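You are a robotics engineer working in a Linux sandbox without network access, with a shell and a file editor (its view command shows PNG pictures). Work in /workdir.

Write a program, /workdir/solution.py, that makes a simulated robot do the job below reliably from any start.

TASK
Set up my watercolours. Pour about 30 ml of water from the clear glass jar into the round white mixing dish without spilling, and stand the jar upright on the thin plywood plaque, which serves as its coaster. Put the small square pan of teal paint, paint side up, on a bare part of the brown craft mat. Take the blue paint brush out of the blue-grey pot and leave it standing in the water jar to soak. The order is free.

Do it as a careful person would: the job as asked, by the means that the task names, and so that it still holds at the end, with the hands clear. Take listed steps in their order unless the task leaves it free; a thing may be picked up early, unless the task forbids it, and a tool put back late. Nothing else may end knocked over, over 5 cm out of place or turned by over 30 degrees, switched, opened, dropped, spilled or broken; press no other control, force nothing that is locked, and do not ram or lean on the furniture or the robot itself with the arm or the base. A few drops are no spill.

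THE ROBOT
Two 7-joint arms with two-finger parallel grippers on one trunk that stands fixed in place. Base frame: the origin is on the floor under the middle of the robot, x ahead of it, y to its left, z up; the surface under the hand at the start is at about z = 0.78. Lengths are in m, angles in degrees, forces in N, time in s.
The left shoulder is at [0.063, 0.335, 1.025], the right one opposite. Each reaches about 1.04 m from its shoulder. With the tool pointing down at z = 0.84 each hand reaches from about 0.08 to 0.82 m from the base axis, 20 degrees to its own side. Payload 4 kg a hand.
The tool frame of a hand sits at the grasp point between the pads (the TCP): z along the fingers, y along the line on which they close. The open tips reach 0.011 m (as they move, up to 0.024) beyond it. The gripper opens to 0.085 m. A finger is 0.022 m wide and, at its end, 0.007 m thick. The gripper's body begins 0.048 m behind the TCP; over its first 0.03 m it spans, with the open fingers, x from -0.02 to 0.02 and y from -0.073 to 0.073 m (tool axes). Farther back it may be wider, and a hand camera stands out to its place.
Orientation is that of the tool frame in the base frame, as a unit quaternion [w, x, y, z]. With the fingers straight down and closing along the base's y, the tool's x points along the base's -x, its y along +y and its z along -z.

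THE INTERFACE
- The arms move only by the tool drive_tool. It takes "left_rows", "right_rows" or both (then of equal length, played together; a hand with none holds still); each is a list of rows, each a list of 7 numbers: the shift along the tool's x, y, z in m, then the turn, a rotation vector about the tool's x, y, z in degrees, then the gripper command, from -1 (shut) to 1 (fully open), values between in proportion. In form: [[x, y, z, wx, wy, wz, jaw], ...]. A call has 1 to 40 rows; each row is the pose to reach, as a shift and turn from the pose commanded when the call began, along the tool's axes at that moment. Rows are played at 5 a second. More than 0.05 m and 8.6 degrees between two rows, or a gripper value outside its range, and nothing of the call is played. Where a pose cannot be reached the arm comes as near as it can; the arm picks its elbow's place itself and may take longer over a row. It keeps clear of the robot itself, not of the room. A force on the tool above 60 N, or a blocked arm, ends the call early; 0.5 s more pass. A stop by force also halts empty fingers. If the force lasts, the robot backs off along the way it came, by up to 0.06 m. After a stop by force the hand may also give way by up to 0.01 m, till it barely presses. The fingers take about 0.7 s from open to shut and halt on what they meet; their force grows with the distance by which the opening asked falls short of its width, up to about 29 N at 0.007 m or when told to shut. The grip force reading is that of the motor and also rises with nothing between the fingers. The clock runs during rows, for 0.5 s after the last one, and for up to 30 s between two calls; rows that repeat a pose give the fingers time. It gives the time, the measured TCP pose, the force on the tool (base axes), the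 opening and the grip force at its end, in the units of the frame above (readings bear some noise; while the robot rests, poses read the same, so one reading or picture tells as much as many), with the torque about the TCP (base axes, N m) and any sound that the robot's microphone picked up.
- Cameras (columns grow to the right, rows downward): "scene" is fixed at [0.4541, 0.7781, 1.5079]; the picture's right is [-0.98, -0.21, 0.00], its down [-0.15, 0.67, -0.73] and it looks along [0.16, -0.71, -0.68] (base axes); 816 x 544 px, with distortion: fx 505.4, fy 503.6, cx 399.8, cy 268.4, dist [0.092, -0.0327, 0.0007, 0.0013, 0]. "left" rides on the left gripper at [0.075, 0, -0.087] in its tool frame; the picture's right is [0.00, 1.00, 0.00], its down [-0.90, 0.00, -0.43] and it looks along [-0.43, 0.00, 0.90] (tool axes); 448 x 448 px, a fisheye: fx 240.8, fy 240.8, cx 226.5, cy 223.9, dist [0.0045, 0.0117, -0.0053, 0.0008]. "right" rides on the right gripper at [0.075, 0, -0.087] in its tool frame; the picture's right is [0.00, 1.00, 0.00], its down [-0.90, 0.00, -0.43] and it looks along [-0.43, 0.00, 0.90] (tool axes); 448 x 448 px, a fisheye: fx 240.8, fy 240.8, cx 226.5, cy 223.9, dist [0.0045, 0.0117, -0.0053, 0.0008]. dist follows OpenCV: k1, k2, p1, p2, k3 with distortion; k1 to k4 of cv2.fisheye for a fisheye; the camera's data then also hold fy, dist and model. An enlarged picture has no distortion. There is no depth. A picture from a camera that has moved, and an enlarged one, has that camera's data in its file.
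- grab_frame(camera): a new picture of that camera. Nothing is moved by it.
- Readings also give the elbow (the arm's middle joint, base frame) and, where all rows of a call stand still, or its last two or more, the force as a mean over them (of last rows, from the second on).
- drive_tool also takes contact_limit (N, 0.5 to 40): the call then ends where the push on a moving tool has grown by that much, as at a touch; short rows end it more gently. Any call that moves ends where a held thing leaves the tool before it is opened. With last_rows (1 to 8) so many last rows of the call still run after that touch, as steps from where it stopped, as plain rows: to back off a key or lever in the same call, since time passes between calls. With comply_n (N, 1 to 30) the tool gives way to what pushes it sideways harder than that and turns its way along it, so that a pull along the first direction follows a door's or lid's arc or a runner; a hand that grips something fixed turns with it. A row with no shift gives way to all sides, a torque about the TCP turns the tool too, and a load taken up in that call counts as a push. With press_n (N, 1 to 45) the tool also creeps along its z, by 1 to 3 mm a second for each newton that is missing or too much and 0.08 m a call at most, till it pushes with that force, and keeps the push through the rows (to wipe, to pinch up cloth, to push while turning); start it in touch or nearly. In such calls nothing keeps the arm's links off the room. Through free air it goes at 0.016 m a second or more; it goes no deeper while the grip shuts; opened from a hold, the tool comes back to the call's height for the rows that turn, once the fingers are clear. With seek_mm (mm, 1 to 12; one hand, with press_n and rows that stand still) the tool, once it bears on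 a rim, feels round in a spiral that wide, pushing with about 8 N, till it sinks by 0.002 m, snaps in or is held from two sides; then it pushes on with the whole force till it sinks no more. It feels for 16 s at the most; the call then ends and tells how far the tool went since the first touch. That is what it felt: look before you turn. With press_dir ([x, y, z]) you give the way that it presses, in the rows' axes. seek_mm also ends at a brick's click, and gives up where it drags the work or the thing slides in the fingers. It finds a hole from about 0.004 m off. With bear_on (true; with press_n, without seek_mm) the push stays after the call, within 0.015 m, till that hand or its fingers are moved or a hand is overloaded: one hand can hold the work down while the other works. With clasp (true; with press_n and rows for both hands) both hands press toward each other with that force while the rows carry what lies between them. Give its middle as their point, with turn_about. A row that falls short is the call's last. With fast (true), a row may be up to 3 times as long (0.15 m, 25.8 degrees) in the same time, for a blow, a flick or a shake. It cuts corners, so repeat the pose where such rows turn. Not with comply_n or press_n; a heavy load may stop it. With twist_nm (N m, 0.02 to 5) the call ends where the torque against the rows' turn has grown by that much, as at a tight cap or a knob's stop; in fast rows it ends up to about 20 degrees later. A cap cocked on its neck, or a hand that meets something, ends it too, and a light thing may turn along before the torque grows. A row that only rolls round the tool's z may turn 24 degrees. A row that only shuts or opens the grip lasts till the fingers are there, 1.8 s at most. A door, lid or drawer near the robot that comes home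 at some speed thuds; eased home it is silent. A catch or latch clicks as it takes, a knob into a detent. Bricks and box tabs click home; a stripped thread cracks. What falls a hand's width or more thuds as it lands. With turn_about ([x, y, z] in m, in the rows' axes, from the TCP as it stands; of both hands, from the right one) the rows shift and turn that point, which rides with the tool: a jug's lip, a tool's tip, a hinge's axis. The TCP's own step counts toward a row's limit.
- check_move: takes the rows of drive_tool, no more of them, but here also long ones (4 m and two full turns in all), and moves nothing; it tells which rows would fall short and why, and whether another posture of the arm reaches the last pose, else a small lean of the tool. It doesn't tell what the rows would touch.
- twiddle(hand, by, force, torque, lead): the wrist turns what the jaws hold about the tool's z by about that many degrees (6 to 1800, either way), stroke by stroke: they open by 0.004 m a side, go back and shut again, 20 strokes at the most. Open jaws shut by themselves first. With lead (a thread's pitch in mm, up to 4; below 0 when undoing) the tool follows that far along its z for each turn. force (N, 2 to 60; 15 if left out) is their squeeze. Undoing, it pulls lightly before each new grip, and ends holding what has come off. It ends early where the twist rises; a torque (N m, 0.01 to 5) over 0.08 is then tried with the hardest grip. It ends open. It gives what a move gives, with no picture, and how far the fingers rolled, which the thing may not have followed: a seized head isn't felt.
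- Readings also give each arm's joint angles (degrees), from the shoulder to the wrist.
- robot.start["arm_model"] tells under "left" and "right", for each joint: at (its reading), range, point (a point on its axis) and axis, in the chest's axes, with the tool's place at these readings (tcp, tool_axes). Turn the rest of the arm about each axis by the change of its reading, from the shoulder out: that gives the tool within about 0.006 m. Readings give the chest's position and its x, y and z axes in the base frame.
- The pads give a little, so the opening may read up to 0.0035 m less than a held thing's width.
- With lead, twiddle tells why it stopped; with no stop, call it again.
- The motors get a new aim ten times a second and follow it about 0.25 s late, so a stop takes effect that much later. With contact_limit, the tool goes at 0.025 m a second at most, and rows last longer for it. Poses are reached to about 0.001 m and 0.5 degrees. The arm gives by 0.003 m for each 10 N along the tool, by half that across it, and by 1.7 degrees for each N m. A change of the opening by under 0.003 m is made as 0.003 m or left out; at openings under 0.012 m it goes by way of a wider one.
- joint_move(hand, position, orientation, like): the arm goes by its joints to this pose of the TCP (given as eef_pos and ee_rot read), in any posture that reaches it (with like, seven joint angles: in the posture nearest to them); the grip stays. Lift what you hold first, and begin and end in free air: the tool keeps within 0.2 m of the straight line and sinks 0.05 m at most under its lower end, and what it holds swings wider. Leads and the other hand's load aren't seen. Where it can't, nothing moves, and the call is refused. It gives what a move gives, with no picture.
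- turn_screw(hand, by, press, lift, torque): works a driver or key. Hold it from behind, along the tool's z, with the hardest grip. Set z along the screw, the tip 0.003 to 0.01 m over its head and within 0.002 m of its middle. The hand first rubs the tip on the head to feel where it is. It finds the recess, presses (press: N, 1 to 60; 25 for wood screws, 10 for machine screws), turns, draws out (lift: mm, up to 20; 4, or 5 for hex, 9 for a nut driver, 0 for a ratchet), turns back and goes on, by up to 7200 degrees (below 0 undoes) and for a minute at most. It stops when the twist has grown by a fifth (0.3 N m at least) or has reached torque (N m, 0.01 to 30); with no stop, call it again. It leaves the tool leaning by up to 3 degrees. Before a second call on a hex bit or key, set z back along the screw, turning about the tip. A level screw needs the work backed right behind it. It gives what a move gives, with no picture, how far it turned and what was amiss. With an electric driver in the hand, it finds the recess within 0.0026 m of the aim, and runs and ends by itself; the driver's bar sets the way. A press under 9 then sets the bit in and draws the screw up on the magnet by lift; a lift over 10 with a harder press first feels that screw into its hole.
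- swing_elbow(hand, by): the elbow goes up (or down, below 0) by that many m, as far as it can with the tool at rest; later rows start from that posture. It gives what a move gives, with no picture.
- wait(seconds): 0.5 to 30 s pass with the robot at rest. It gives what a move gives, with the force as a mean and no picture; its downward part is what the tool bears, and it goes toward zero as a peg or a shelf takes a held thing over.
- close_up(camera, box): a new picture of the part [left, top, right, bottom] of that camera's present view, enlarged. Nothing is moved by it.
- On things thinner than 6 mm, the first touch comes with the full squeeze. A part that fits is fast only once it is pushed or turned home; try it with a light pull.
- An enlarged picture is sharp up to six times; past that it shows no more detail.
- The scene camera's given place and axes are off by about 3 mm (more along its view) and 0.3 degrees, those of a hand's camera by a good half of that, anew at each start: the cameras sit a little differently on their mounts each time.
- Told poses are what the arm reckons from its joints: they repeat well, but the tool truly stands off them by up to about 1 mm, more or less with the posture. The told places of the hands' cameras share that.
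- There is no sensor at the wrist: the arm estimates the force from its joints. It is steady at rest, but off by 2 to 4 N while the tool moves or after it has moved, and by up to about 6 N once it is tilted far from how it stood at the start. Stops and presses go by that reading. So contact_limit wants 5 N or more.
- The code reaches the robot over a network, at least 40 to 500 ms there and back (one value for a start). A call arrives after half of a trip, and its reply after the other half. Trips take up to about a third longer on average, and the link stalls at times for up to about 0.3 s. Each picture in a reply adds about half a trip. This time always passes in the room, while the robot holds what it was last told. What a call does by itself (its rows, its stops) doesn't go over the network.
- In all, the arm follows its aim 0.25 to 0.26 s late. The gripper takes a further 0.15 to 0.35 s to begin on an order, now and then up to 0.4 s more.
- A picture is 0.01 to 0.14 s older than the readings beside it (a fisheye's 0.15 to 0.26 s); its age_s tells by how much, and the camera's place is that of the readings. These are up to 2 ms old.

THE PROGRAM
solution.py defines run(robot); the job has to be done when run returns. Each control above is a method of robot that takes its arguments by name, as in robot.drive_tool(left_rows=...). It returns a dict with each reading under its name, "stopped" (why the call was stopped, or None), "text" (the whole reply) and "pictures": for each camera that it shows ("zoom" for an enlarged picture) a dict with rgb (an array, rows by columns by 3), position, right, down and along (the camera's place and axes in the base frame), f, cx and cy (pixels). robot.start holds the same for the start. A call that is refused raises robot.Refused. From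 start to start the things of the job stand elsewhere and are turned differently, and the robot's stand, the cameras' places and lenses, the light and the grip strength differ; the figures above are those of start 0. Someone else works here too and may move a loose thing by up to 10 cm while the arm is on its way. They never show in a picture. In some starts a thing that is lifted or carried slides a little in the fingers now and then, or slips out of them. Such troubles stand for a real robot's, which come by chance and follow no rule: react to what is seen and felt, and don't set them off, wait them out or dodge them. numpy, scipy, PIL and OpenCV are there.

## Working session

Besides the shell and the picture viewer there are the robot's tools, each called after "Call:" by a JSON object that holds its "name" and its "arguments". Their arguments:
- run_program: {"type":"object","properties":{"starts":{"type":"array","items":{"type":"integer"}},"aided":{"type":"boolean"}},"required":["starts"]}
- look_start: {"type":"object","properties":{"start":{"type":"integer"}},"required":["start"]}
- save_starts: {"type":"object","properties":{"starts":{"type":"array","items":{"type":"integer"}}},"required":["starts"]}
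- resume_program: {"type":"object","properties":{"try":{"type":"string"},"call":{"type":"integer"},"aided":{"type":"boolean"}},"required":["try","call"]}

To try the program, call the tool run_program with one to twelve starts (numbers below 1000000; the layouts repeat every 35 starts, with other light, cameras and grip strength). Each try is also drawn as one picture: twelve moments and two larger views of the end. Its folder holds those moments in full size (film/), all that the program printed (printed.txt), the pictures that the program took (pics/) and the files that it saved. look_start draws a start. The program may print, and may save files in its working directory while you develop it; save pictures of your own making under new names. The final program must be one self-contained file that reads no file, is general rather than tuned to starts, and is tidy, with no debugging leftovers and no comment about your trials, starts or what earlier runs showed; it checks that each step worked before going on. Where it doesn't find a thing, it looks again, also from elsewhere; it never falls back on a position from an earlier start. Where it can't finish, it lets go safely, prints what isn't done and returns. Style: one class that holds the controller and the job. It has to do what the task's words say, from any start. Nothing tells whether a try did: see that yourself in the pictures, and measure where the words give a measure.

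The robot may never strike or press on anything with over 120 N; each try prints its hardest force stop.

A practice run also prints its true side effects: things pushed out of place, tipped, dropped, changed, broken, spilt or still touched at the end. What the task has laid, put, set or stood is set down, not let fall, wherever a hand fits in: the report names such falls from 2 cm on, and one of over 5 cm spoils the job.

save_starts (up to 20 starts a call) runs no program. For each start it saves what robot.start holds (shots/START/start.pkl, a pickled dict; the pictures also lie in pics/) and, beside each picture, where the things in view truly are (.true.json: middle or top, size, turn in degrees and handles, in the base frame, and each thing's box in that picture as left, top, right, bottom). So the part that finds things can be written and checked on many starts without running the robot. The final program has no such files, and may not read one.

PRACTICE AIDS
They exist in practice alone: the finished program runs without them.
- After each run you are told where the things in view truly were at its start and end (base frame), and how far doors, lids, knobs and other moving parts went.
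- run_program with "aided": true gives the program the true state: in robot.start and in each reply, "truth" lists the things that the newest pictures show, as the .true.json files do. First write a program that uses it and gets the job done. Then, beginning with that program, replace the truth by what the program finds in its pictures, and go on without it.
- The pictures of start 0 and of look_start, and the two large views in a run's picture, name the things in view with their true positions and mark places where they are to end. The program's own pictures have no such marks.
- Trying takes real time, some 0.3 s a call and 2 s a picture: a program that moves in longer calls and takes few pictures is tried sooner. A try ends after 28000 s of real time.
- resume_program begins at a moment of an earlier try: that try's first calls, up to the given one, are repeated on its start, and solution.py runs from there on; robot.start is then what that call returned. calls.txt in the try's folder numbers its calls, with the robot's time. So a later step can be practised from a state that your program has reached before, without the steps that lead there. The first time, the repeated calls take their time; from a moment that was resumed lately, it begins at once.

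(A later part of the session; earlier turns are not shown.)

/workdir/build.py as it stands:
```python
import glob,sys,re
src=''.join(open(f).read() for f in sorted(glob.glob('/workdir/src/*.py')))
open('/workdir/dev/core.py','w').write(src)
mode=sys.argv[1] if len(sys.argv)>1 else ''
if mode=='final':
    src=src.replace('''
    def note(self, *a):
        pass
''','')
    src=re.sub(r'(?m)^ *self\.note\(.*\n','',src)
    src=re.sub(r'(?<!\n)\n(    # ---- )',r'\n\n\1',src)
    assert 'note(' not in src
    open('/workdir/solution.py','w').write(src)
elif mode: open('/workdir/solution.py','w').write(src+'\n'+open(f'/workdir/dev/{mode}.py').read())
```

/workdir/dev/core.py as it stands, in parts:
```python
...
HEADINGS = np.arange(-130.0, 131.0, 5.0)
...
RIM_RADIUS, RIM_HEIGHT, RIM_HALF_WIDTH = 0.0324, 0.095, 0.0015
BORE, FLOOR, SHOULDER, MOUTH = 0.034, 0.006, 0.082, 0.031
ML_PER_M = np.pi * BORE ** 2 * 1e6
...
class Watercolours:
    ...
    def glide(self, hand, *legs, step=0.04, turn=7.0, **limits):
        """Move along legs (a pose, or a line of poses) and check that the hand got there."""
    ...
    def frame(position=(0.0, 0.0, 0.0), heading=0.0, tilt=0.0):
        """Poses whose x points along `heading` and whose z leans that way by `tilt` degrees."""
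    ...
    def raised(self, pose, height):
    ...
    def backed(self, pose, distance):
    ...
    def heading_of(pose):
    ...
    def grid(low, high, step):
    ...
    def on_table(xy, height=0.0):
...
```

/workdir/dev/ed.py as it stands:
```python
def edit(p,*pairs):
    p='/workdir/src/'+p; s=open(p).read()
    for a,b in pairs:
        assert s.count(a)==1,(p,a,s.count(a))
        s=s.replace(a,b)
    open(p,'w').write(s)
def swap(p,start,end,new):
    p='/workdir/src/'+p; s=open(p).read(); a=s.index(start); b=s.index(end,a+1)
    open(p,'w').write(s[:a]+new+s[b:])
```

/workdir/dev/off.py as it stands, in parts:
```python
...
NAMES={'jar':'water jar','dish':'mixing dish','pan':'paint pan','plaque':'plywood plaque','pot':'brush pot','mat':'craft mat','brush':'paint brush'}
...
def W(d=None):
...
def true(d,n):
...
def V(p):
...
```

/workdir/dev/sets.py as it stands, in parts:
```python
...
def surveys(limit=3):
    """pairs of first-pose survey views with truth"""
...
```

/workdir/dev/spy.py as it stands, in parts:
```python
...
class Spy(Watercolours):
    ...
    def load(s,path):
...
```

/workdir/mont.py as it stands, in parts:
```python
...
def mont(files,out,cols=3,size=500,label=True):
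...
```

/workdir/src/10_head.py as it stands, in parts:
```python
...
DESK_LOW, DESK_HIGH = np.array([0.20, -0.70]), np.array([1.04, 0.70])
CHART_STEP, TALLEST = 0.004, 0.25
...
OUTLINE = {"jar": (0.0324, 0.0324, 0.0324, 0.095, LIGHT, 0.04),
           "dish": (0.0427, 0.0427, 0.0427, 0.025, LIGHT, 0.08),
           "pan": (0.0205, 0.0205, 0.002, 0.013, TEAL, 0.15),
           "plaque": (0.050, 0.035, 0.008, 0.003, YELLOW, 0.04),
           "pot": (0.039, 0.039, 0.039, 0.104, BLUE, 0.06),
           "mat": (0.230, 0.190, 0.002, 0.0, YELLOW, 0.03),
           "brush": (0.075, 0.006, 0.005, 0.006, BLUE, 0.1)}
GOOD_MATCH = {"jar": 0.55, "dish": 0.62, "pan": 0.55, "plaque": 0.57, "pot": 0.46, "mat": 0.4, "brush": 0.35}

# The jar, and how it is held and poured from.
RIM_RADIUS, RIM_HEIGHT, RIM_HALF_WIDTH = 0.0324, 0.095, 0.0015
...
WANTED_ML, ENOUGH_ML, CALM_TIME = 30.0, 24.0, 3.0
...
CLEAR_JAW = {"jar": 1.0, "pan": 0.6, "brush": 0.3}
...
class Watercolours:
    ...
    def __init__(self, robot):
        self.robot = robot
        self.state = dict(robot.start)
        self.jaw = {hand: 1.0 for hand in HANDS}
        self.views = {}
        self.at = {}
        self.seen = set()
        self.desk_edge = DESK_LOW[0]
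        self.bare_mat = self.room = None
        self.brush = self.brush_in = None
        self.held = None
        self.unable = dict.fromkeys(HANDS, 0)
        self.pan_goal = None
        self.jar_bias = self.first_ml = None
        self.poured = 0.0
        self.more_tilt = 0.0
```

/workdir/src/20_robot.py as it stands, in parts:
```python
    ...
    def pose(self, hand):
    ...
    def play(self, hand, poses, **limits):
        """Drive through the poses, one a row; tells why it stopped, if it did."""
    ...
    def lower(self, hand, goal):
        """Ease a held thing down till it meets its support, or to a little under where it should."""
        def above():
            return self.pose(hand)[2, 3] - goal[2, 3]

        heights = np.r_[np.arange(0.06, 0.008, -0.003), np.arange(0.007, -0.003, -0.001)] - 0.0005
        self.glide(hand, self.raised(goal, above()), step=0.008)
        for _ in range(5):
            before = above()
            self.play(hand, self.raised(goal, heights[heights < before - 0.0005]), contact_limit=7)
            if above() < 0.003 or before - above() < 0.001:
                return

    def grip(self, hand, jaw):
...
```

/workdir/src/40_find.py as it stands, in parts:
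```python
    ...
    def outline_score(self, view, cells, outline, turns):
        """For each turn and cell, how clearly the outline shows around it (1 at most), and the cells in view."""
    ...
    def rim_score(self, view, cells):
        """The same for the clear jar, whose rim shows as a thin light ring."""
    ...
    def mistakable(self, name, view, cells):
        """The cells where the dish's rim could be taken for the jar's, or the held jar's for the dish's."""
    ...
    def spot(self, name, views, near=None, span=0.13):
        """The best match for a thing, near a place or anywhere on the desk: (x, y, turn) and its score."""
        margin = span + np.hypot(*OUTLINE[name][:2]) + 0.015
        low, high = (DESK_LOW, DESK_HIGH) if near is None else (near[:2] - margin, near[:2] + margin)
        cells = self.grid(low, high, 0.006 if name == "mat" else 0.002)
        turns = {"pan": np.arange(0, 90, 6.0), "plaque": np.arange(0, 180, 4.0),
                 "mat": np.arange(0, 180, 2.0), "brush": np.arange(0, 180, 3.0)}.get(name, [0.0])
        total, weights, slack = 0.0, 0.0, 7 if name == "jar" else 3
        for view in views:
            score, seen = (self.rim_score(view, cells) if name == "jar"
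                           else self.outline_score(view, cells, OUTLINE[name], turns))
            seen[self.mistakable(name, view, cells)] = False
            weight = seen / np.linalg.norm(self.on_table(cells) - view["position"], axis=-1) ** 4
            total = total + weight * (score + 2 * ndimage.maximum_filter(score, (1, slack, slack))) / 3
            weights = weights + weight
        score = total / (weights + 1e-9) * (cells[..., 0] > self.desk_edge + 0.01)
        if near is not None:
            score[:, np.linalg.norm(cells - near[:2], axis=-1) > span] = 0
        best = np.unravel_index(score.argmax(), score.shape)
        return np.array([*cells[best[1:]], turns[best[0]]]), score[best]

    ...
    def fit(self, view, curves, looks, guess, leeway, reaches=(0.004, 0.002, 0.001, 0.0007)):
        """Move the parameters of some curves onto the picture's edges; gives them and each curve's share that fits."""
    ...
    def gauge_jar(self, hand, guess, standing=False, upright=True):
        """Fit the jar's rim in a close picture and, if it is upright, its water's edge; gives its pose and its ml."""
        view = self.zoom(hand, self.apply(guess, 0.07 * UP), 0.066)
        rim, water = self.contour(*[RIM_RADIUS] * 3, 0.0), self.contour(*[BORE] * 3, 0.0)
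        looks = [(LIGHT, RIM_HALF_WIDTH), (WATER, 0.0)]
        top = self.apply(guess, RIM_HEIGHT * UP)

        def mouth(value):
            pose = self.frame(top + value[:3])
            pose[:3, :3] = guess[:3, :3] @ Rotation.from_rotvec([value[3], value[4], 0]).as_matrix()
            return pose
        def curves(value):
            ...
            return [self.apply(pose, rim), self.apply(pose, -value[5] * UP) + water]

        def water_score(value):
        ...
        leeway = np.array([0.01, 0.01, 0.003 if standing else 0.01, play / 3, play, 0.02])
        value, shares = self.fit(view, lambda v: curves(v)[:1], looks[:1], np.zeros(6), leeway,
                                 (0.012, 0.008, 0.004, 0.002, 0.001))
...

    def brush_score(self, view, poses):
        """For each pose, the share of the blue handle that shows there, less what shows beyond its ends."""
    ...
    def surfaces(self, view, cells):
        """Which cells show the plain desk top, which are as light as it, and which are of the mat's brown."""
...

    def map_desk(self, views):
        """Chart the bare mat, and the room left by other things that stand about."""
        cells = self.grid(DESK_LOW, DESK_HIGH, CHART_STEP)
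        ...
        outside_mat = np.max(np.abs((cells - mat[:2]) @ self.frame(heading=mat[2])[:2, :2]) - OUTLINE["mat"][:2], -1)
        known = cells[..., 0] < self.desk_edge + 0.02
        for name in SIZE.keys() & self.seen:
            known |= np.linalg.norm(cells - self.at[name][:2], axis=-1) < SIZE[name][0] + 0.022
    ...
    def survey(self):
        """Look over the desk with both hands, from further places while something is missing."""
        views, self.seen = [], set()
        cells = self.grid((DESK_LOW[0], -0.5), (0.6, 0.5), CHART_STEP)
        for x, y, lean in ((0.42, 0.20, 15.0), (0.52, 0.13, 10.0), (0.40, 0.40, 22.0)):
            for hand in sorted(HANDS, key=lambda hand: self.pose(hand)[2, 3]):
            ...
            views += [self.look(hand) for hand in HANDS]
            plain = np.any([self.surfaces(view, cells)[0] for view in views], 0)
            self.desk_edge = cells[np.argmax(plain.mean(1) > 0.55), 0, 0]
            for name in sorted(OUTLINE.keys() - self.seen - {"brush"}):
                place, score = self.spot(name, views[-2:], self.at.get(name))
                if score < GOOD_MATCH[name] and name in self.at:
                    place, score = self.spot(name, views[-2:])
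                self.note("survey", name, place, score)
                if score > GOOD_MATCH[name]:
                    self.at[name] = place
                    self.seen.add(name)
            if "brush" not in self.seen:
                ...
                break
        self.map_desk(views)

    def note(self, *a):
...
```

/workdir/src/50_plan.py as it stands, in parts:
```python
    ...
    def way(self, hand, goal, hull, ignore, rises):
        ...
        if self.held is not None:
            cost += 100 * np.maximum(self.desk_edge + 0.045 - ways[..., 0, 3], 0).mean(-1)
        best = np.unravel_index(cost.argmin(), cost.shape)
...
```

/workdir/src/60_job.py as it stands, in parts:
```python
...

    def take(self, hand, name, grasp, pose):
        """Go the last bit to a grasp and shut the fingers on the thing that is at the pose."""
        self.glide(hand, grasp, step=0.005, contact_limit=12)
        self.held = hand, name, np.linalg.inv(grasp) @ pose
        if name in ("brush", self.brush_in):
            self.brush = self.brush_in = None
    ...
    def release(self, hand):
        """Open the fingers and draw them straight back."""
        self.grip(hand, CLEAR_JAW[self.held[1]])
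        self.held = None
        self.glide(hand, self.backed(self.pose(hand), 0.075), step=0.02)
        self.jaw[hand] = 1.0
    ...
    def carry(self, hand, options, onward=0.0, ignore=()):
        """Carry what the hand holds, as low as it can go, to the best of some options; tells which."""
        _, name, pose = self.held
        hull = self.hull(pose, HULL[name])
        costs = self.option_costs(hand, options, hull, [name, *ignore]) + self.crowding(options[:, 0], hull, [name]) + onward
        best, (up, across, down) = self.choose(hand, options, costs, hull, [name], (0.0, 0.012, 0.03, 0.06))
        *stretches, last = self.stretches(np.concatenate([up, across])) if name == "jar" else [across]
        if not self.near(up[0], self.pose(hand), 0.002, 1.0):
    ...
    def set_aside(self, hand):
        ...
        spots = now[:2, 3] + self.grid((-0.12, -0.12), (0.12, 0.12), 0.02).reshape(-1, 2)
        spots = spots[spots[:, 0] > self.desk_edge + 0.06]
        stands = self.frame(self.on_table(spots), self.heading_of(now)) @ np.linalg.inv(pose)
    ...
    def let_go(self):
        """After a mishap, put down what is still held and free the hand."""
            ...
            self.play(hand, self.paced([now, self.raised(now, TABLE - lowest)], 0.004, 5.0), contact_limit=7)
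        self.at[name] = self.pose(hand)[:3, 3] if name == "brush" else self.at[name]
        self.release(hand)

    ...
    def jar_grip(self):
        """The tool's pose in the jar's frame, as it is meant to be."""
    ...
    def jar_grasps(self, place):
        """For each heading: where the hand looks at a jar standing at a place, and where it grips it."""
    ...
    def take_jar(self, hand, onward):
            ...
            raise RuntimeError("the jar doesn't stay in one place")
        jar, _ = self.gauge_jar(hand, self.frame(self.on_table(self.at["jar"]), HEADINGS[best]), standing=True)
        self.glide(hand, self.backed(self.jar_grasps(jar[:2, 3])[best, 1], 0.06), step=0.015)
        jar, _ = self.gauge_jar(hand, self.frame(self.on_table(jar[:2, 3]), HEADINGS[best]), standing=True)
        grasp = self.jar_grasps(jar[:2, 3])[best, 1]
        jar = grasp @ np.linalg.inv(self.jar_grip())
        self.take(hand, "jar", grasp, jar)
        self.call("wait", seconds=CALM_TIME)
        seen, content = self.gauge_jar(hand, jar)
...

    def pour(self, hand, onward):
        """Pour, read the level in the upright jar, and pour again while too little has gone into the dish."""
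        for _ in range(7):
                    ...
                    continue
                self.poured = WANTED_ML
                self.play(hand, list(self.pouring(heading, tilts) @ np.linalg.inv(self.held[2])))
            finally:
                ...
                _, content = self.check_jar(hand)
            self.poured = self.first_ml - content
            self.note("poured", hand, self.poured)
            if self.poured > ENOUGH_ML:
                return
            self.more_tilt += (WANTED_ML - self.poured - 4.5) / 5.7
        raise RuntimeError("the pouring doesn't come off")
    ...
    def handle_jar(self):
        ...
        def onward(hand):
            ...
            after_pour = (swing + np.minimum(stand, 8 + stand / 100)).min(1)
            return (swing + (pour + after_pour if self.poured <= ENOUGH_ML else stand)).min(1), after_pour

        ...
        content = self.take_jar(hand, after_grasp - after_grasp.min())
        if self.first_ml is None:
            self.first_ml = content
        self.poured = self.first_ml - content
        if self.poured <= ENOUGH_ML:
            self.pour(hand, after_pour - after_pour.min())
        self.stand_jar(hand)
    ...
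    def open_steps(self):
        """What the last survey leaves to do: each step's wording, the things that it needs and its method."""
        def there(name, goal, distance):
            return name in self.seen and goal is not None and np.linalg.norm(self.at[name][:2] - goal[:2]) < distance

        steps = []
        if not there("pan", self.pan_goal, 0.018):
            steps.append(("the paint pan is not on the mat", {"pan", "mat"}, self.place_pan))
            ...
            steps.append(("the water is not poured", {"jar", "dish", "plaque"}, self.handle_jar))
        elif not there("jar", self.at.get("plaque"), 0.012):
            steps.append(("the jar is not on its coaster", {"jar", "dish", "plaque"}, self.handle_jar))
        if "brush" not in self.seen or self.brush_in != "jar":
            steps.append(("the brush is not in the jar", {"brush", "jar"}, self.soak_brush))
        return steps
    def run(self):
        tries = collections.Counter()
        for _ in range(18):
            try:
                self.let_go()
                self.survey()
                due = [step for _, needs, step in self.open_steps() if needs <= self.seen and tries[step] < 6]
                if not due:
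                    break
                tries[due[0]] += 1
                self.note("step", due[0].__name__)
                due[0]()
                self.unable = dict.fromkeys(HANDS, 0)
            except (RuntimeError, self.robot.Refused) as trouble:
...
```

```bash
cd /workdir; sed -n 10,17p runs/024_start82/calls.txt; cat > /tmp/p.py <<'EOF'
from ed import *
edit('10_head.py',
('''        self.desk_edge = DESK_LOW[0]
''','''        self.desk_low, self.desk_high = DESK_LOW, DESK_HIGH
'''))
edit('40_find.py',
('''        score = total / (weights + 1e-9) * (cells[..., 0] > self.desk_edge + 0.01)
''','''        score = total / (weights + 1e-9) * (self.inside_desk(cells) > 0.01)
'''),
('''        known = cells[..., 0] < self.desk_edge + 0.02
''','''        known = cells[..., 0] < self.desk_low[0] + 0.02
'''),
('''    def map_desk(self, views):
''','''    def find_edges(self, views):
        """Find the desk's near edge and its two sides, where its plain top ends."""
        cells = self.grid(DESK_LOW, DESK_HIGH, CHART_STEP)
        xs, ys = cells[:, 0, 0], cells[0, :, 1]
        plain = np.any([self.surfaces(view, cells)[0] for view in views], 0)
        near = xs[np.argmax(plain[:, np.abs(ys) < 0.5].mean(1) > 0.55)]
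        off = ys[plain[(xs > near) & (xs < near + 0.3)].mean(0) < 0.1]
        self.desk_low = np.array([near, off[off < 0].max(initial=DESK_LOW[1])])
        self.desk_high = np.array([DESK_HIGH[0], off[off > 0].min(initial=DESK_HIGH[1])])

    def inside_desk(self, xy):
        """How far places are from the desk's edges; below 0 beyond them."""
        return np.minimum(xy - self.desk_low, self.desk_high - xy).min(-1)

    def map_desk(self, views):
'''),
('''        cells = self.grid((DESK_LOW[0], -0.5), (0.6, 0.5), CHART_STEP)
''',''),
('''            plain = np.any([self.surfaces(view, cells)[0] for view in views], 0)
            self.desk_edge = cells[np.argmax(plain.mean(1) > 0.55), 0, 0]
''','''            self.find_edges(views)
'''))
edit('50_plan.py',
('np.maximum(self.desk_edge + 0.045 - ways[..., 0, 3], 0)','np.maximum(0.045 - self.inside_desk(ways[..., :2, 3]), 0)'))
edit('60_job.py',
('spots = spots[spots[:, 0] > self.desk_edge + 0.06]','spots = spots[self.inside_desk(spots) > 0.06]'))
EOF
./py /tmp/p.py; python3 build.py
cat > /tmp/ev.py <<'EOF'
from sets import *
import multiprocessing as mp
S=[x for x in surveys() if x[0][:3] in('006','019','020','024','018','010')]
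def scoremap(s,name,views):
    cells=s.grid(DESK_LOW,DESK_HIGH,.002)
    turns={"pan": np.arange(0, 90, 6.0), "plaque": np.arange(0, 180, 4.0)}.get(name,[0.])
    total,weights,slack=0.,0.,7 if name=='jar' else 3
    for view in views:
        score,seen=(s.rim_score(view,cells) if name=='jar' else s.outline_score(view,cells,OUTLINE[name],turns))
        seen[s.mistakable(name,view,cells)]=False
        w=seen/np.linalg.norm(s.on_table(cells)-view['position'],axis=-1)**4
        total=total+w*(score+2*ndimage.maximum_filter(score,(1,slack,slack)))/3; weights=weights+w
    return cells,(total/(weights+1e-9)*(s.inside_desk(cells)>.01)).max(0)
def one(i):
    k,vs,d=S[i]; s=W(); s.find_edges(vs); out={'k':k,'low':s.desk_low,'high':s.desk_high,'mat':true(d,'mat') if 'craft mat' in d['truth'] else None}
    for n in ('dish','jar','pan','plaque','pot'):
        if NAMES[n] not in d['truth']: continue
        t=true(d,n); cells,m=scoremap(s,n,vs); D=np.linalg.norm(cells-t[:2],axis=-1)
        far=m*(D>.03); i=np.unravel_index(far.argmax(),far.shape)
        out[n]=(m[D<.01].max(),far.max(),cells[i],(far*(D<.13)).max(),t)
        if n=='jar': jt=t
        if n=='plaque': out['under']=(m[np.linalg.norm(cells-jt[:2],axis=-1)<.02].max(),np.linalg.norm(jt[:2]-t[:2]))
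        if n=='dish': s.at['dish']=t
    return out
if __name__=='__main__':
    print(len(S)); R=mp.Pool(2).map(one,range(len(S))); pickle.dump(R,open('/tmp/ev.pkl','wb'))
EOF
time OMP_NUM_THREADS=1 ./py /tmp/ev.py
```

```text
10 29.4 s check_move
11 33.7 s drive_tool
12 33.8 s grab_frame
13 35.5 s drive_tool
14 35.6 s grab_frame
15 38.8 s drive_tool
16 40.9 s drive_tool
17 42.9 s drive_tool
117multiprocessing.pool.RemoteTraceback: 
"""
Traceback (most recent call last):
  File "/tmp/ev.py", line 20, in one
    out[n]=(m[D<.01].max(),far.max(),cells[i],(far*(D<.13)).max(),t)
            ~~~~~~~~~~~~^^
ValueError: zero-size array to reduction operation maximum which has no identity
"""

The above exception was the direct cause of the following exception:

Traceback (most recent call last):
  File "/tmp/ev.py", line 26, in <module>
    print(len(S)); R=mp.Pool(2).map(one,range(len(S))); pickle.dump(R,open('/tmp/ev.pkl','wb'))
                     ~~~~~~~~~~~~~~^^^^^^^^^^^^^^^^^^^
ValueError: zero-size array to reduction operation maximum which has no identity

real	4m16.389s
user	7m10.033s
sys	0m27.772s
```

```bash
cd /workdir; sed -i 's/m\[D<.01\].max()/m[D<.01].max(initial=-1)/; s/axis=-1)<.02\].max()/axis=-1)<.02].max(initial=-1)/' /tmp/ev.py; time OMP_NUM_THREADS=1 ./py /tmp/ev.py; cat > /tmp/ev2.py <<'EOF'
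import pickle,numpy as np
np.set_printoptions(precision=3,suppress=True,linewidth=200)
R=pickle.load(open('/tmp/ev.pkl','rb'))
print('edges: near-(matx), side-(maty), left')
e=np.array([[r['low'][0]-r['mat'][0],r['low'][1]-r['mat'][1],r['high'][1],r['mat'][1]] for r in R if r['mat'] is not None])
for my in np.unique(e[:,3].round(2)):
    q=e[np.abs(e[:,3]-my)<.01]; print(my,len(q),q.min(0),q.max(0))
for n in ('dish','jar','pan','plaque','pot'):
    rs=[r for r in R if n in r and r[n][0]>-1]
    if n=='plaque':
        cov=[r for r in rs if r['under'][1]<.02]; rs2=[r for r in rs if r['under'][1]>=.02]
        print('covered',np.sort([r['under'][0] for r in cov]).round(2)[:10],'jar elsewhere',np.sort([r['under'][0] for r in rs2]).round(2)[-10:])
        print(n,'true',[(r['k'],round(r[n][0],2)) for r in sorted(rs2,key=lambda r:r[n][0])[:6]])
    else: print(n,'true',[(r['k'],round(r[n][0],2)) for r in sorted(rs,key=lambda r:r[n][0])[:6]])
    print('   false',[(r['k'],round(r[n][1],2),r[n][2].round(2).tolist()) for r in sorted(rs,key=lambda r:-r[n][1])[:6]])
    print('   near false',[(r['k'],round(r[n][3],2)) for r in sorted(rs,key=lambda r:-r[n][3])[:6]])
EOF
python3 /tmp/ev2.py | sed 's/np.float[0-9]*//g'
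```

```text
117
edges: near-(matx), side-(maty), left
0.23 16 [-0.47 -0.93  0.7   0.23] [-0.466 -0.93   0.7    0.23 ]
0.28 76 [-0.472 -0.98   0.7    0.28 ] [-0.464 -0.924  0.7    0.28 ]
0.33 25 [-0.47 -1.03  0.7   0.33] [-0.466 -0.93   0.7    0.33 ]
dish true [('024_start90_28', (0.77)), ('024_start90_204', (0.77)), ('024_start90_54', (0.77)), ('024_start90_140', (0.77)), ('024_start88_345', (0.78)), ('024_start90_107', (0.79))]
   false [('024_start85_84', (0.91), [0.49, -0.43]), ('010_start0_49', (0.9), [0.57, -0.39]), ('019_start76_115', (0.89), [0.65, -0.49]), ('020_start72_173', (0.89), [0.35, -0.46]), ('019_start76_77', (0.88), [0.65, -0.49]), ('020_start79_78', (0.84), [0.45, -0.45])]
   near false [('024_start90_107', (0.58)), ('024_start90_140', (0.53)), ('010_start0_3', (0.51)), ('020_start72_89', (0.48)), ('024_start90_204', (0.46)), ('010_start0_49', (0.37))]
jar true [('024_start88_345', (0.35)), ('024_start88_238', (0.47)), ('019_start36_107', (0.68)), ('019_start36_75', (0.72)), ('018_start36_75', (0.73)), ('018_start36_221', (0.74))]
   false [('019_start76_31', (0.42), [0.76, -0.15]), ('006_39', (0.41), [0.71, -0.15]), ('024_start82_48', (0.41), [0.76, -0.15]), ('019_start76_77', (0.4), [0.76, -0.15]), ('020_start79_78', (0.39), [0.75, -0.15]), ('024_start72_4', (0.39), [0.65, -0.16])]
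   near false [('024_start83_94', (0.36)), ('024_start87_117', (0.35)), ('024_start83_127', (0.34)), ('024_start85_116', (0.34)), ('024_start85_84', (0.34)), ('020_start79_78', (0.33))]
pan true [('024_start82_205', (0.76)), ('018_start36_5', (0.78)), ('019_start36_5', (0.78)), ('020_start80_5', (0.81)), ('024_start84_4', (0.82)), ('020_start78_3', (0.82))]
   false [('006_38', (0.45), [1.01, 0.18]), ('006_37', (0.44), [1.01, 0.18]), ('020_start72_28', (0.37), [0.94, 0.63]), ('024_start72_38', (0.36), [0.94, 0.62]), ('020_start72_4', (0.36), [0.94, 0.63]), ('020_start73_4', (0.36), [0.94, 0.62])]
   near false [('020_start75_30', (0.22)), ('024_start92_91', (0.22)), ('020_start75_103', (0.22)), ('024_start90_4', (0.22)), ('024_start92_124', (0.22)), ('024_start92_37', (0.22))]
covered [0.5  0.52 0.52 0.53 0.53 0.53 0.55 0.55 0.57 0.57] jar elsewhere [0.02 0.04 0.04 0.05 0.06 0.07 0.11 0.12 0.12 0.35]
plaque true [('024_start90_204', (0.74)), ('024_start85_3', (0.81)), ('024_start85_29', (0.82)), ('020_start79_30', (0.82)), ('006_36', (0.83)), ('006_39', (0.85))]
   false [('024_start88_345', (0.73), [0.39, -0.63]), ('024_start86_85', (0.73), [0.69, -0.63]), ('024_start91_3', (0.72), [0.69, -0.63]), ('024_start88_238', (0.72), [0.39, -0.63]), ('024_start86_117', (0.71), [0.39, -0.63]), ('024_start88_3', (0.71), [0.39, -0.63])]
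   near false [('019_start76_77', (0.43)), ('020_start75_4', (0.41)), ('020_start75_30', (0.41)), ('024_start84_4', (0.41)), ('024_start84_30', (0.41)), ('006_40', (0.41))]
pot true [('006_39', (0.58)), ('006_40', (0.65)), ('006_38', (0.67)), ('006_37', (0.67)), ('018_start39_35', (0.67)), ('020_start81_30', (0.68))]
   false [('024_start88_238', (0.52), [0.39, 0.35]), ('024_start88_84', (0.52), [0.39, 0.35]), ('024_start88_345', (0.52), [0.39, 0.35]), ('024_start88_29', (0.49), [0.39, 0.35]), ('024_start88_117', (0.47), [0.39, 0.35]), ('024_start88_3', (0.47), [0.39, 0.35])]
   near false [('006_37', (0.33)), ('006_38', (0.32)), ('006_39', (0.3)), ('006_36', (0.3)), ('024_start72_38', (0.27)), ('024_start72_4', (0.27))]
real	4m13.246s
user	7m32.242s
sys	0m30.085s
```

```bash
cd /workdir; cat > /tmp/ev3.py <<'EOF'
from sets import *
S=[x for x in surveys() if x[0][:3] in('006','019','020','024','018','010')]
pickle.dump(S,open('/tmp/S.pkl','wb'))
ims=[]
for k,vs,d in S:
    if 'craft mat' not in d['truth']: continue
    s=W(); s.find_edges(vs); m=true(d,'mat')
    if s.desk_low[1]-m[1]<-.945 and len(ims)<4 and k.endswith(('_3','_4')):
        cells=s.grid(DESK_LOW,DESK_HIGH,CHART_STEP)
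        P=[s.surfaces(v,cells)[0] for v in vs]
        im=np.dstack([P[0],P[1],P[1]]).astype(np.uint8)[::-1,::-1]*255
        ims+= [np.ascontiguousarray(im),np.ascontiguousarray(vs[1]['rgb'][...,::-1])]; print(k,s.desk_low,m)
mont(ims,'/tmp/m.jpg',4,350)
EOF
./py /tmp/ev3.py
```

```text
010_start37_4 [ 0.28 -0.7 ] [0.75 0.28 0.78]
010_start38_3 [ 0.284 -0.7  ] [0.75 0.28 0.78]
```

View /tmp/m.jpg

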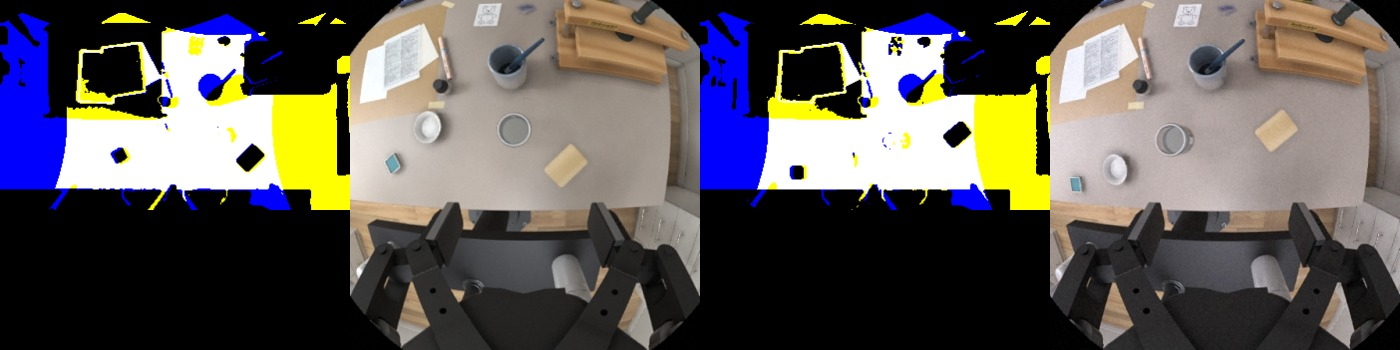

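```bash
cd /workdir; cat > /tmp/p.py <<'EOF'
from ed import *
edit('10_head.py',
('"plaque": 0.57, "pot"','"plaque": 0.62, "pot"'),
('''"brush": 0.35}
''','''"brush": 0.35}
COVERED_MATCH = 0.42
'''),
('''        self.jar_bias = self.first_ml = None
        self.poured = 0.0
''','''        self.jar_bias = self.first_ml = self.poured = None
'''))
edit('20_robot.py',
('''        """Ease a held thing down till it meets its support, or to a little under where it should."""
''','''        """Ease a held thing down till it meets its support."""
'''),
('np.arange(0.007, -0.003, -0.001)] - 0.0005','np.arange(0.007, -0.009, -0.001)] - 0.0005'),
('''            self.play(hand, self.raised(goal, heights[heights < before - 0.0005]), contact_limit=7)
            if above() < 0.003 or before - above() < 0.001:
                return
''','''            if not self.play(hand, self.raised(goal, heights[heights < before - 0.0005]), contact_limit=7):
                break
            if above() < 0.003 or before - above() < 0.001:
                return
        raise RuntimeError(f"nothing bears the {self.held[1]}")
'''))
edit('40_find.py',
('''        off = ys[plain[(xs > near) & (xs < near + 0.3)].mean(0) < 0.1]
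        self.desk_low = np.array([near, off[off < 0].max(initial=DESK_LOW[1])])
        self.desk_high = np.array([DESK_HIGH[0], off[off > 0].min(initial=DESK_HIGH[1])])
''','''        on = ys[plain[(xs > near) & (xs < near + 0.25)].mean(0) > 0.6]
        self.desk_low = np.array([near, on.min(initial=-0.5)])
        self.desk_high = np.array([DESK_HIGH[0], on.max(initial=0.5)])
'''),
('''                if score < GOOD_MATCH[name] and name in self.at:
                    place, score = self.spot(name, views[-2:])
                self.note("survey", name, place, score)
                if score > GOOD_MATCH[name]:
''','''                self.note("survey", name, place, score)
                covered = name == "plaque" and self.is_at("jar", place, 0.06)
                if score > (COVERED_MATCH if covered else GOOD_MATCH[name]):
'''),
('''        self.map_desk(views)
''','''        self.at = {name: place for name, place in self.at.items() if name in self.seen}
        self.map_desk(views)

    def is_at(self, name, place, distance):
        """Whether the last survey has seen a thing within some distance of a place."""
        return name in self.seen and place is not None and np.linalg.norm(self.at[name][:2] - place[:2]) < distance
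'''),
('''        """Look over the desk with both hands, from further places while something is missing."""
''','''        """Look over the desk with both hands, from further places while something is missing.

        A thing is looked for around its last place, and all over the desk only if that isn't known."""
'''))
edit('60_job.py',
('''        self.grip(hand, CLEAR_JAW[self.held[1]])
        self.held = None
''','''        _, name, pose = self.held
        self.at[name] = np.r_[(self.pose(hand) @ pose)[:2, 3], 0.0]
        self.grip(hand, CLEAR_JAW[name])
        self.held = None
'''),
('''        self.at[name] = self.pose(hand)[:3, 3] if name == "brush" else self.at[name]
''',''),
('''                self.poured = WANTED_ML
''','''                self.poured = None
'''),
('''            if self.poured > ENOUGH_ML:
                return
''','''            if self.has_poured():
                return
'''),
('''    def pour(self, hand, onward):
''','''    def has_poured(self):
        return self.poured is not None and self.poured > ENOUGH_ML

    def pour(self, hand, onward):
'''),
('(pour + after_pour if self.poured <= ENOUGH_ML else stand)','(stand if self.has_poured() else pour + after_pour)'),
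('''        self.poured = self.first_ml - content
        if self.poured <= ENOUGH_ML:
            self.pour(''','''        if self.poured is None:
            self.poured = self.first_ml - content
        if not self.has_poured():
            self.pour('''),
('''        def there(name, goal, distance):
            return name in self.seen and goal is not None and np.linalg.norm(self.at[name][:2] - goal[:2]) < distance

''',''),
('if not there("pan"','if not self.is_at("pan"'),
('''        if self.poured <= ENOUGH_ML:
            steps''','''        if not self.has_poured():
            steps'''),
('elif not there("jar"','elif not self.is_at("jar"'),
('''"the jar is not on its coaster", {"jar", "dish", "plaque"}''','''"the jar is not on its coaster", {"jar", "plaque"}'''),
)
EOF
./py /tmp/p.py; python3 build.py; cat > /tmp/ev3.py <<'EOF'
from sets import *
S=pickle.load(open('/tmp/S.pkl','rb')); e=[]
for k,vs,d in S:
    if 'craft mat' not in d['truth']: continue
    s=W(); s.find_edges(vs); m=true(d,'mat'); e.append([s.desk_low[0]-m[0],s.desk_low[1]-m[1],s.desk_high[1],m[1]])
e=np.array(e)
for my in np.unique(e[:,3].round(2)):
    q=e[np.abs(e[:,3]-my)<.01]; print(my,len(q),q.min(0),q.max(0))
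EOF
./py /tmp/ev3.py; grep -h -B1 "lowered" runs/020*/log.txt runs/024*/log.txt | awk '/STOP/{s=1;next} /lowered/{print $5, s; s=0} !/lowered/{s=0}' | sort -n | tr '\n' ';'
```

```text
0.23 16 [-0.47 -0.93  0.7   0.23] [-0.466 -0.926  0.7    0.23 ]
0.28 76 [-0.472 -0.98   0.7    0.28 ] [-0.464 -0.92   0.7    0.28 ]
0.33 25 [-0.47 -1.03  0.7   0.33] [-0.466 -0.926  0.7    0.33 ]
-2.8 0;-2.5 0;-2.1 0;-0.5 0;-0.5 0;-0.4 0;-0.1 0;-0.1 0;-0.1 0;-0.1 1;-0.0 1;0.0 0;0.0 1;0.1 0;0.1 0;0.2 0;0.2 0;0.2 0;0.2 1;0.3 0;0.3 0;0.4 0;0.4 0;0.4 1;0.5 0;0.5 0;0.6 0;0.6 1;0.7 0;0.7 0;0.7 1;0.8 0;0.8 0;0.9 0;0.9 1;1.0 0;1.0 0;1.0 0;1.1 0;1.1 0;1.1 0;1.2 0;1.2 1;1.3 1;1.4 0;1.8 1;3.0 1;6.7 1;
```

```bash
cd /workdir; cat > /tmp/ev3.py <<'EOF'
from sets import *
S=pickle.load(open('/tmp/S.pkl','rb'))
ims=[]; got=set()
for k,vs,d in S:
    if 'craft mat' not in d['truth']: continue
    s=W(); s.find_edges(vs); m=true(d,'mat')
    if s.desk_low[1]-m[1]<-.945:
        print(k,s.desk_low,m)
        if k[:11] in got or len(ims)>=8: continue
        got.add(k[:11])
        cells=s.grid(DESK_LOW,DESK_HIGH,CHART_STEP)
        P=[s.surfaces(v,cells)[0] for v in vs]
        im=np.dstack([P[0],P[1],P[1]]).astype(np.uint8)[::-1,::-1]*255
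        ims+= [np.ascontiguousarray(im),np.ascontiguousarray(vs[1]['rgb'][...,::-1])]
mont(ims,'/tmp/m.jpg',4,300)
EOF
./py /tmp/ev3.py
```

```text
020_start75_4 [ 0.38 -0.7 ] [0.85 0.28 0.78]
020_start75_30 [ 0.38 -0.7 ] [0.85 0.28 0.78]
020_start75_103 [ 0.384 -0.7  ] [0.85 0.28 0.78]
020_start75_135 [ 0.384 -0.7  ] [0.85 0.28 0.78]
024_start86_3 [ 0.284 -0.7  ] [0.75 0.33 0.78]
024_start86_29 [ 0.284 -0.7  ] [0.75 0.33 0.78]
024_start86_85 [ 0.28 -0.7 ] [0.75 0.33 0.78]
024_start86_117 [ 0.28 -0.7 ] [0.75 0.33 0.78]
024_start87_3 [ 0.332 -0.7  ] [0.8  0.33 0.78]
024_start87_29 [ 0.332 -0.7  ] [0.8  0.33 0.78]
024_start87_84 [ 0.332 -0.7  ] [0.8  0.33 0.78]
024_start87_117 [ 0.332 -0.7  ] [0.8  0.33 0.78]
024_start88_29 [ 0.284 -0.7  ] [0.75 0.33 0.78]
024_start88_84 [ 0.284 -0.7  ] [0.75 0.33 0.78]
024_start88_238 [ 0.284 -0.7  ] [0.75 0.33 0.78]
024_start90_4 [ 0.284 -0.7  ] [0.75 0.33 0.78]
024_start90_28 [ 0.284 -0.7  ] [0.75 0.33 0.78]
024_start90_54 [ 0.284 -0.7  ] [0.75 0.33 0.78]
024_start90_107 [ 0.284 -0.7  ] [0.75 0.33 0.78]
024_start90_140 [ 0.284 -0.7  ] [0.75 0.33 0.78]
024_start90_204 [ 0.284 -0.7  ] [0.75 0.33 0.78]
024_start91_3 [ 0.28 -0.7 ] [0.75 0.33 0.78]
024_start91_29 [ 0.28 -0.7 ] [0.75 0.33 0.78]
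024_start91_83 [ 0.28 -0.7 ] [0.75 0.33 0.78]
024_start91_116 [ 0.28 -0.7 ] [0.75 0.33 0.78]
```

View /tmp/m.jpg

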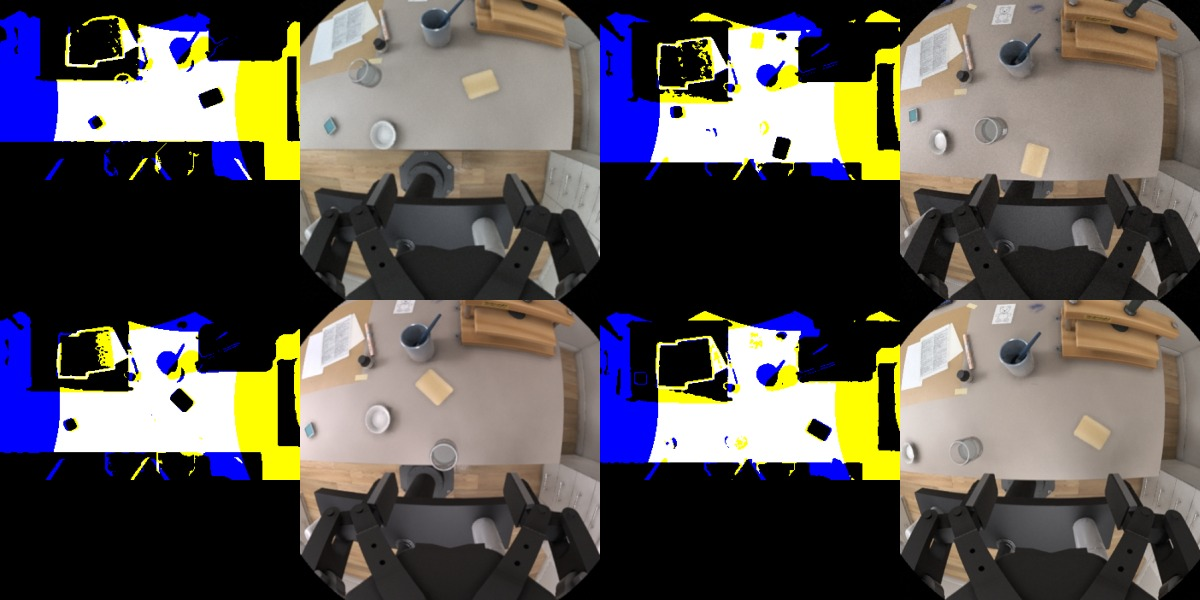

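```bash
cd /workdir; cat > /tmp/p.py <<'EOF'
from ed import *
edit('40_find.py',
('''        on = ys[plain[(xs > near) & (xs < near + 0.25)].mean(0) > 0.6]
        self.desk_low = np.array([near, on.min(initial=-0.5)])
        self.desk_high = np.array([DESK_HIGH[0], on.max(initial=0.5)])
''','''        off = ys[plain[(xs > near) & (xs < near + 0.25)].mean(0) < 0.4]
        self.desk_low = np.array([near, off[off < -0.5].max(initial=DESK_LOW[1])])
        self.desk_high = np.array([DESK_HIGH[0], off[off > 0.55].min(initial=DESK_HIGH[1])])
'''))
EOF
./py /tmp/p.py; python3 build.py; cat > /tmp/ev3.py <<'EOF'
from sets import *
S=pickle.load(open('/tmp/S.pkl','rb')); e=[]
for k,vs,d in S:
    if 'craft mat' not in d['truth']: continue
    s=W(); s.find_edges(vs); m=true(d,'mat'); e.append([s.desk_low[0]-m[0],s.desk_low[1]-m[1],s.desk_high[1],m[1]])
e=np.array(e)
for my in np.unique(e[:,3].round(2)):
    q=e[np.abs(e[:,3]-my)<.01]; print(my,len(q),q.min(0),q.max(0))
EOF
./py /tmp/ev3.py; ls shots | head -50 | tr '\n' ' '; python3 - <<'EOF'
import json,glob,numpy as np
rows=[]
for d in sorted(glob.glob('/workdir/shots/*'),key=lambda p:int(p.split('/')[-1])):
    T={}
    for f in glob.glob(d+'/pics/*.true.json'):
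        j=json.load(open(f)); j=j if isinstance(j,list) else j.get('things',j.get('truth'))
        for t in j: 
            if 'centre' in t or t['name']=='craft mat': T[t['name']]=t.get('centre',t.get('top'))
    k=int(d.split('/')[-1])
    if k%35>=23: print(k,k%35,{n.split()[-1]:np.round(T[n][:2],2).tolist() for n in ('water jar','mixing dish','paint pan','plywood plaque','craft mat') if n in T})
EOF
```

```text
0.23 16 [-0.47 -0.93  0.7   0.23] [-0.466 -0.93   0.7    0.23 ]
0.28 76 [-0.472 -0.936  0.7    0.28 ] [-0.464 -0.924  0.7    0.28 ]
0.33 25 [-0.47  -0.934  0.7    0.33 ] [-0.466 -0.926  0.7    0.33 ]
0 1 10 11 12 13 14 15 16 17 18 19 2 20 21 22 23 24 25 26 27 28 29 3 30 31 32 33 34 4 5 6 7 8 9 23 23 {'jar': [0.55, 0.06], 'dish': [0.5, 0.32], 'pan': [0.39, 0.36], 'plaque': [0.44, -0.18], 'mat': [0.8, 0.28]}
24 24 {'jar': [0.33, -0.12], 'dish': [0.44, 0.21], 'pan': [0.36, 0.36], 'plaque': [0.36, -0.41], 'mat': [0.75, 0.28]}
25 25 {'jar': [0.56, -0.02], 'dish': [0.38, 0.18], 'pan': [0.5, 0.46], 'mat': [0.8, 0.28]}
26 26 {'jar': [0.38, 0.04], 'dish': [0.52, 0.01], 'pan': [0.37, 0.43], 'plaque': [0.43, -0.17], 'mat': [0.8, 0.28]}
27 27 {'jar': [0.41, -0.15], 'dish': [0.52, -0.03], 'pan': [0.37, 0.16], 'plaque': [0.36, -0.32], 'mat': [0.75, 0.23]}
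28 28 {'jar': [0.51, -0.12], 'dish': [0.4, 0.07], 'pan': [0.47, 0.38], 'plaque': [0.34, -0.26], 'mat': [0.75, 0.23]}
29 29 {'jar': [0.4, -0.21], 'dish': [0.4, -0.06], 'pan': [0.41, 0.35], 'plaque': [0.5, -0.31], 'mat': [0.8, 0.28]}
30 30 {'jar': [0.46, -0.02], 'dish': [0.44, 0.1], 'pan': [0.56, 0.24], 'plaque': [0.56, -0.26], 'mat': [0.85, 0.33]}
31 31 {'jar': [0.52, 0.02], 'dish': [0.38, 0.18], 'pan': [0.5, 0.4], 'plaque': [0.42, -0.21], 'mat': [0.8, 0.23]}
32 32 {'jar': [0.34, -0.19], 'dish': [0.41, 0.33], 'pan': [0.32, 0.36], 'plaque': [0.45, -0.33], 'mat': [0.75, 0.28]}
33 33 {'jar': [0.37, -0.11], 'dish': [0.4, 0.25], 'pan': [0.57, 0.05], 'plaque': [0.41, -0.24], 'mat': [0.8, 0.28]}
34 34 {'jar': [0.37, -0.09], 'dish': [0.46, 0.18], 'pan': [0.49, 0.46], 'plaque': [0.52, -0.2], 'mat': [0.8, 0.33]}
```

```bash
cd /workdir; cat > /tmp/p.py <<'EOF'
from ed import *
edit('40_find.py',
('''        """Fit the jar's rim in a close picture and, if it is upright, its water's edge; gives its pose and its ml."""
''','''        """Fit the jar's rim in a close picture and, if it is upright, its water's edge.

        Gives its pose and, if the water shows, its ml."""
'''))
swap('40_find.py','''        value, shares = self.fit(view, lambda v: curves(v)[:1]''','''    def brush_score''','''        value, (share,) = self.fit(view, lambda v: curves(v)[:1], looks[:1], np.zeros(6), leeway,
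                                   (0.012, 0.008, 0.004, 0.002, 0.001))
        if share < 0.45:
            raise RuntimeError("the jar doesn't show clearly")
        content = None
        if upright:
            filled = max((value + [0, 0, 0, 0, pitch, depth] for depth in np.arange(0.025, 0.082, 0.0015)
                          for pitch in ([0.0] if standing else np.arange(-0.05, 0.051, 0.025))), key=water_score)
            filled, shares = self.fit(view, curves, looks, filled, leeway, (0.002, 0.0015, 0.001, 0.0007))
            self.note("shares", shares)
            if shares.min() > 0.4:
                value, content = filled, (RIM_HEIGHT - FLOOR - filled[5]) * ML_PER_M
        self.note("gauge", standing, self.backed(mouth(value), RIM_HEIGHT), content or 0, np.array([share]), value)
        return self.backed(mouth(value), RIM_HEIGHT), content

''')
edit('60_job.py',
('''        jar, _ = self.gauge_jar(hand, self.frame(self.on_table(self.at["jar"]), HEADINGS[best]), standing=True)
        self.glide(hand, self.backed(self.jar_grasps(jar[:2, 3])[best, 1], 0.06), step=0.015)
        jar, _ = self.gauge_jar(hand, self.frame(self.on_table(jar[:2, 3]), HEADINGS[best]), standing=True)
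        grasp = self.jar_grasps(jar[:2, 3])[best, 1]
        jar = grasp @ np.linalg.inv(self.jar_grip())
        self.take(hand, "jar", grasp, jar)
''','''        jar = self.frame(self.on_table(self.at["jar"]), HEADINGS[best])
        for distance, leeway in ((0.06, 0.015), (0.04, 0.006), (0.02, 0.006), (0.0, 0.006)):
            seen, _ = self.gauge_jar(hand, jar, standing=True, upright=False)
            if np.linalg.norm((seen - jar)[:2, 3]) > leeway:
                raise RuntimeError("the jar has moved")
            jar[:2, 3] = seen[:2, 3]
            grasp = jar @ self.jar_grip()
            self.glide(hand, self.backed(grasp, distance), step=0.005, contact_limit=12)
        self.take(hand, "jar", jar)
'''),
('''    def take(self, hand, name, grasp, pose):
        """Go the last bit to a grasp and shut the fingers on the thing that is at the pose."""
        self.glide(hand, grasp, step=0.005, contact_limit=12)
        self.held = hand, name, np.linalg.inv(grasp) @ pose
''','''    def take(self, hand, name, grasp, pose):
        """Go the last bit to a grasp and shut the fingers on the thing that is at the pose."""
        self.glide(hand, grasp, step=0.005, contact_limit=12)
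        self.held = hand, name, np.linalg.inv(grasp) @ pose
'''),
('''            self.glide(hand, self.backed(grasp, distance), step=0.005, contact_limit=12)
        self.take(hand, "jar", jar)
''','''            if distance:
                self.glide(hand, self.backed(grasp, distance), step=0.005, contact_limit=12)
        self.take(hand, "jar", grasp, jar)
'''),
('''    def has_poured(self):
''','''    def tally(self, content):
        """Work out from what is left in the jar how much has been poured."""
        if content is None:
            raise RuntimeError("the water's level doesn't show")
        self.first_ml = self.first_ml or content
        self.poured = self.first_ml - content

    def has_poured(self):
'''),
('''            self.poured = self.first_ml - content
            self.note("poured"''','''            self.tally(content)
            self.note("poured"'''),
('''        if self.first_ml is None:
            self.first_ml = content
        if self.poured is None:
            self.poured = self.first_ml - content
''','''        if self.poured is None:
            self.tally(content)
'''),
('''"the jar is not on its coaster", {"jar", "plaque"}''','''"the jar is not on its coaster", {"jar", "dish", "plaque"}'''),
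('{"brush", "jar"}, self.soak_brush','{"brush", "jar", "pot"}, self.soak_brush'),
('''        for _ in range(18):
            try:
                self.let_go()
                self.survey()
                due = [step for _, needs, step in self.open_steps() if needs <= self.seen and tries[step] < 6]
                if not due:
                    break
                tries[due[0]] += 1
                self.note("step", due[0].__name__)
                due[0]()
''','''        for _ in range(24):
            try:
                self.let_go()
                self.survey()
                due = [(needs - self.seen, step) for _, needs, step in self.open_steps() if tries[step] < 6]
                if not due:
                    break
                missing, step = due[0]
                tries[step] += 3 if missing else 1
                if missing:
                    raise RuntimeError(f"can't find the {' or the '.join(sorted(missing))}")
                self.note("step", step.__name__)
                step()
'''))
EOF
./py /tmp/p.py; python3 build.py; grep -h "gauge False" runs/020*/log.txt runs/024_start{72,83,84,85,86,89,91,92}/log.txt | grep -v 323.2 | awk '{print $NF}' | tr -d ']' | sort -n | head -20 | tr '\n' ' '; cat dev/jarset.py
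```

```text
 0.55 0.61 0.62 0.64 0.65 0.65 0.66 0.67 0.68 0.68 0.68 0.68 0.68 0.68 0.68 0.69 0.69 0.69 0.69 from off import *
import os,re
def inhand(pats):
    """in-hand upright/ready jar zooms per run"""
    for r in sorted(sum([glob.glob('/workdir/runs/'+p) for p in pats],[])):
        if not os.path.exists(r+'/log.txt'): continue
        out=[]
        for l in open(r+'/log.txt'):
            m=re.match(r'\[(\d+) .*\] gauge False',l)
            if m:
                f=glob.glob(f'{r}/v{int(m[1]):03d}_*_zoom.pkl')
                if f: out.append((int(m[1]),)+V(f[0]))
        yield os.path.basename(r),out
def nominal(s,d):
    return s.pose(d['cam'])@np.linalg.inv(s.jar_grip())
```

```bash
cd /workdir; cat > /tmp/e2.py <<'EOF'
from off import *
import re,os
out=[]
for r in sorted(glob.glob('/workdir/runs/02[04]*')):
    n=0
    for l in open(r+'/log.txt'):
        m=re.match(r'\[(\d+) .*\] gauge True',l)
        if m and n<2:
            n+=1
            v,d=V(glob.glob(f'{r}/v{int(m[1]):03d}_*_zoom.pkl')[0]); s=W(d); s.zoom=lambda *a:v
            t=true(d,'jar'); g=s.frame(s.on_table(t[:2]+[.002,-.002]),s.heading_of(s.pose(d['cam'])))
            a,_=s.gauge_jar(d['cam'],g,True,False); b,_=s.gauge_jar(d['cam'],g,True,True)
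            out.append(np.r_[(a[:2,3]-t[:2]),(b[:2,3]-t[:2])]*1000)
out=np.array(out); print(np.sqrt((out**2).mean(0)),np.abs(out).max(0),np.abs(out[:,:2]-out[:,2:]).max(0))
EOF
./py /tmp/e2.py
```

```text
[1.431  1.4617 1.439  1.5117] [3.2517 2.4195 3.3604 2.4325] [0.1479 0.2835]
```

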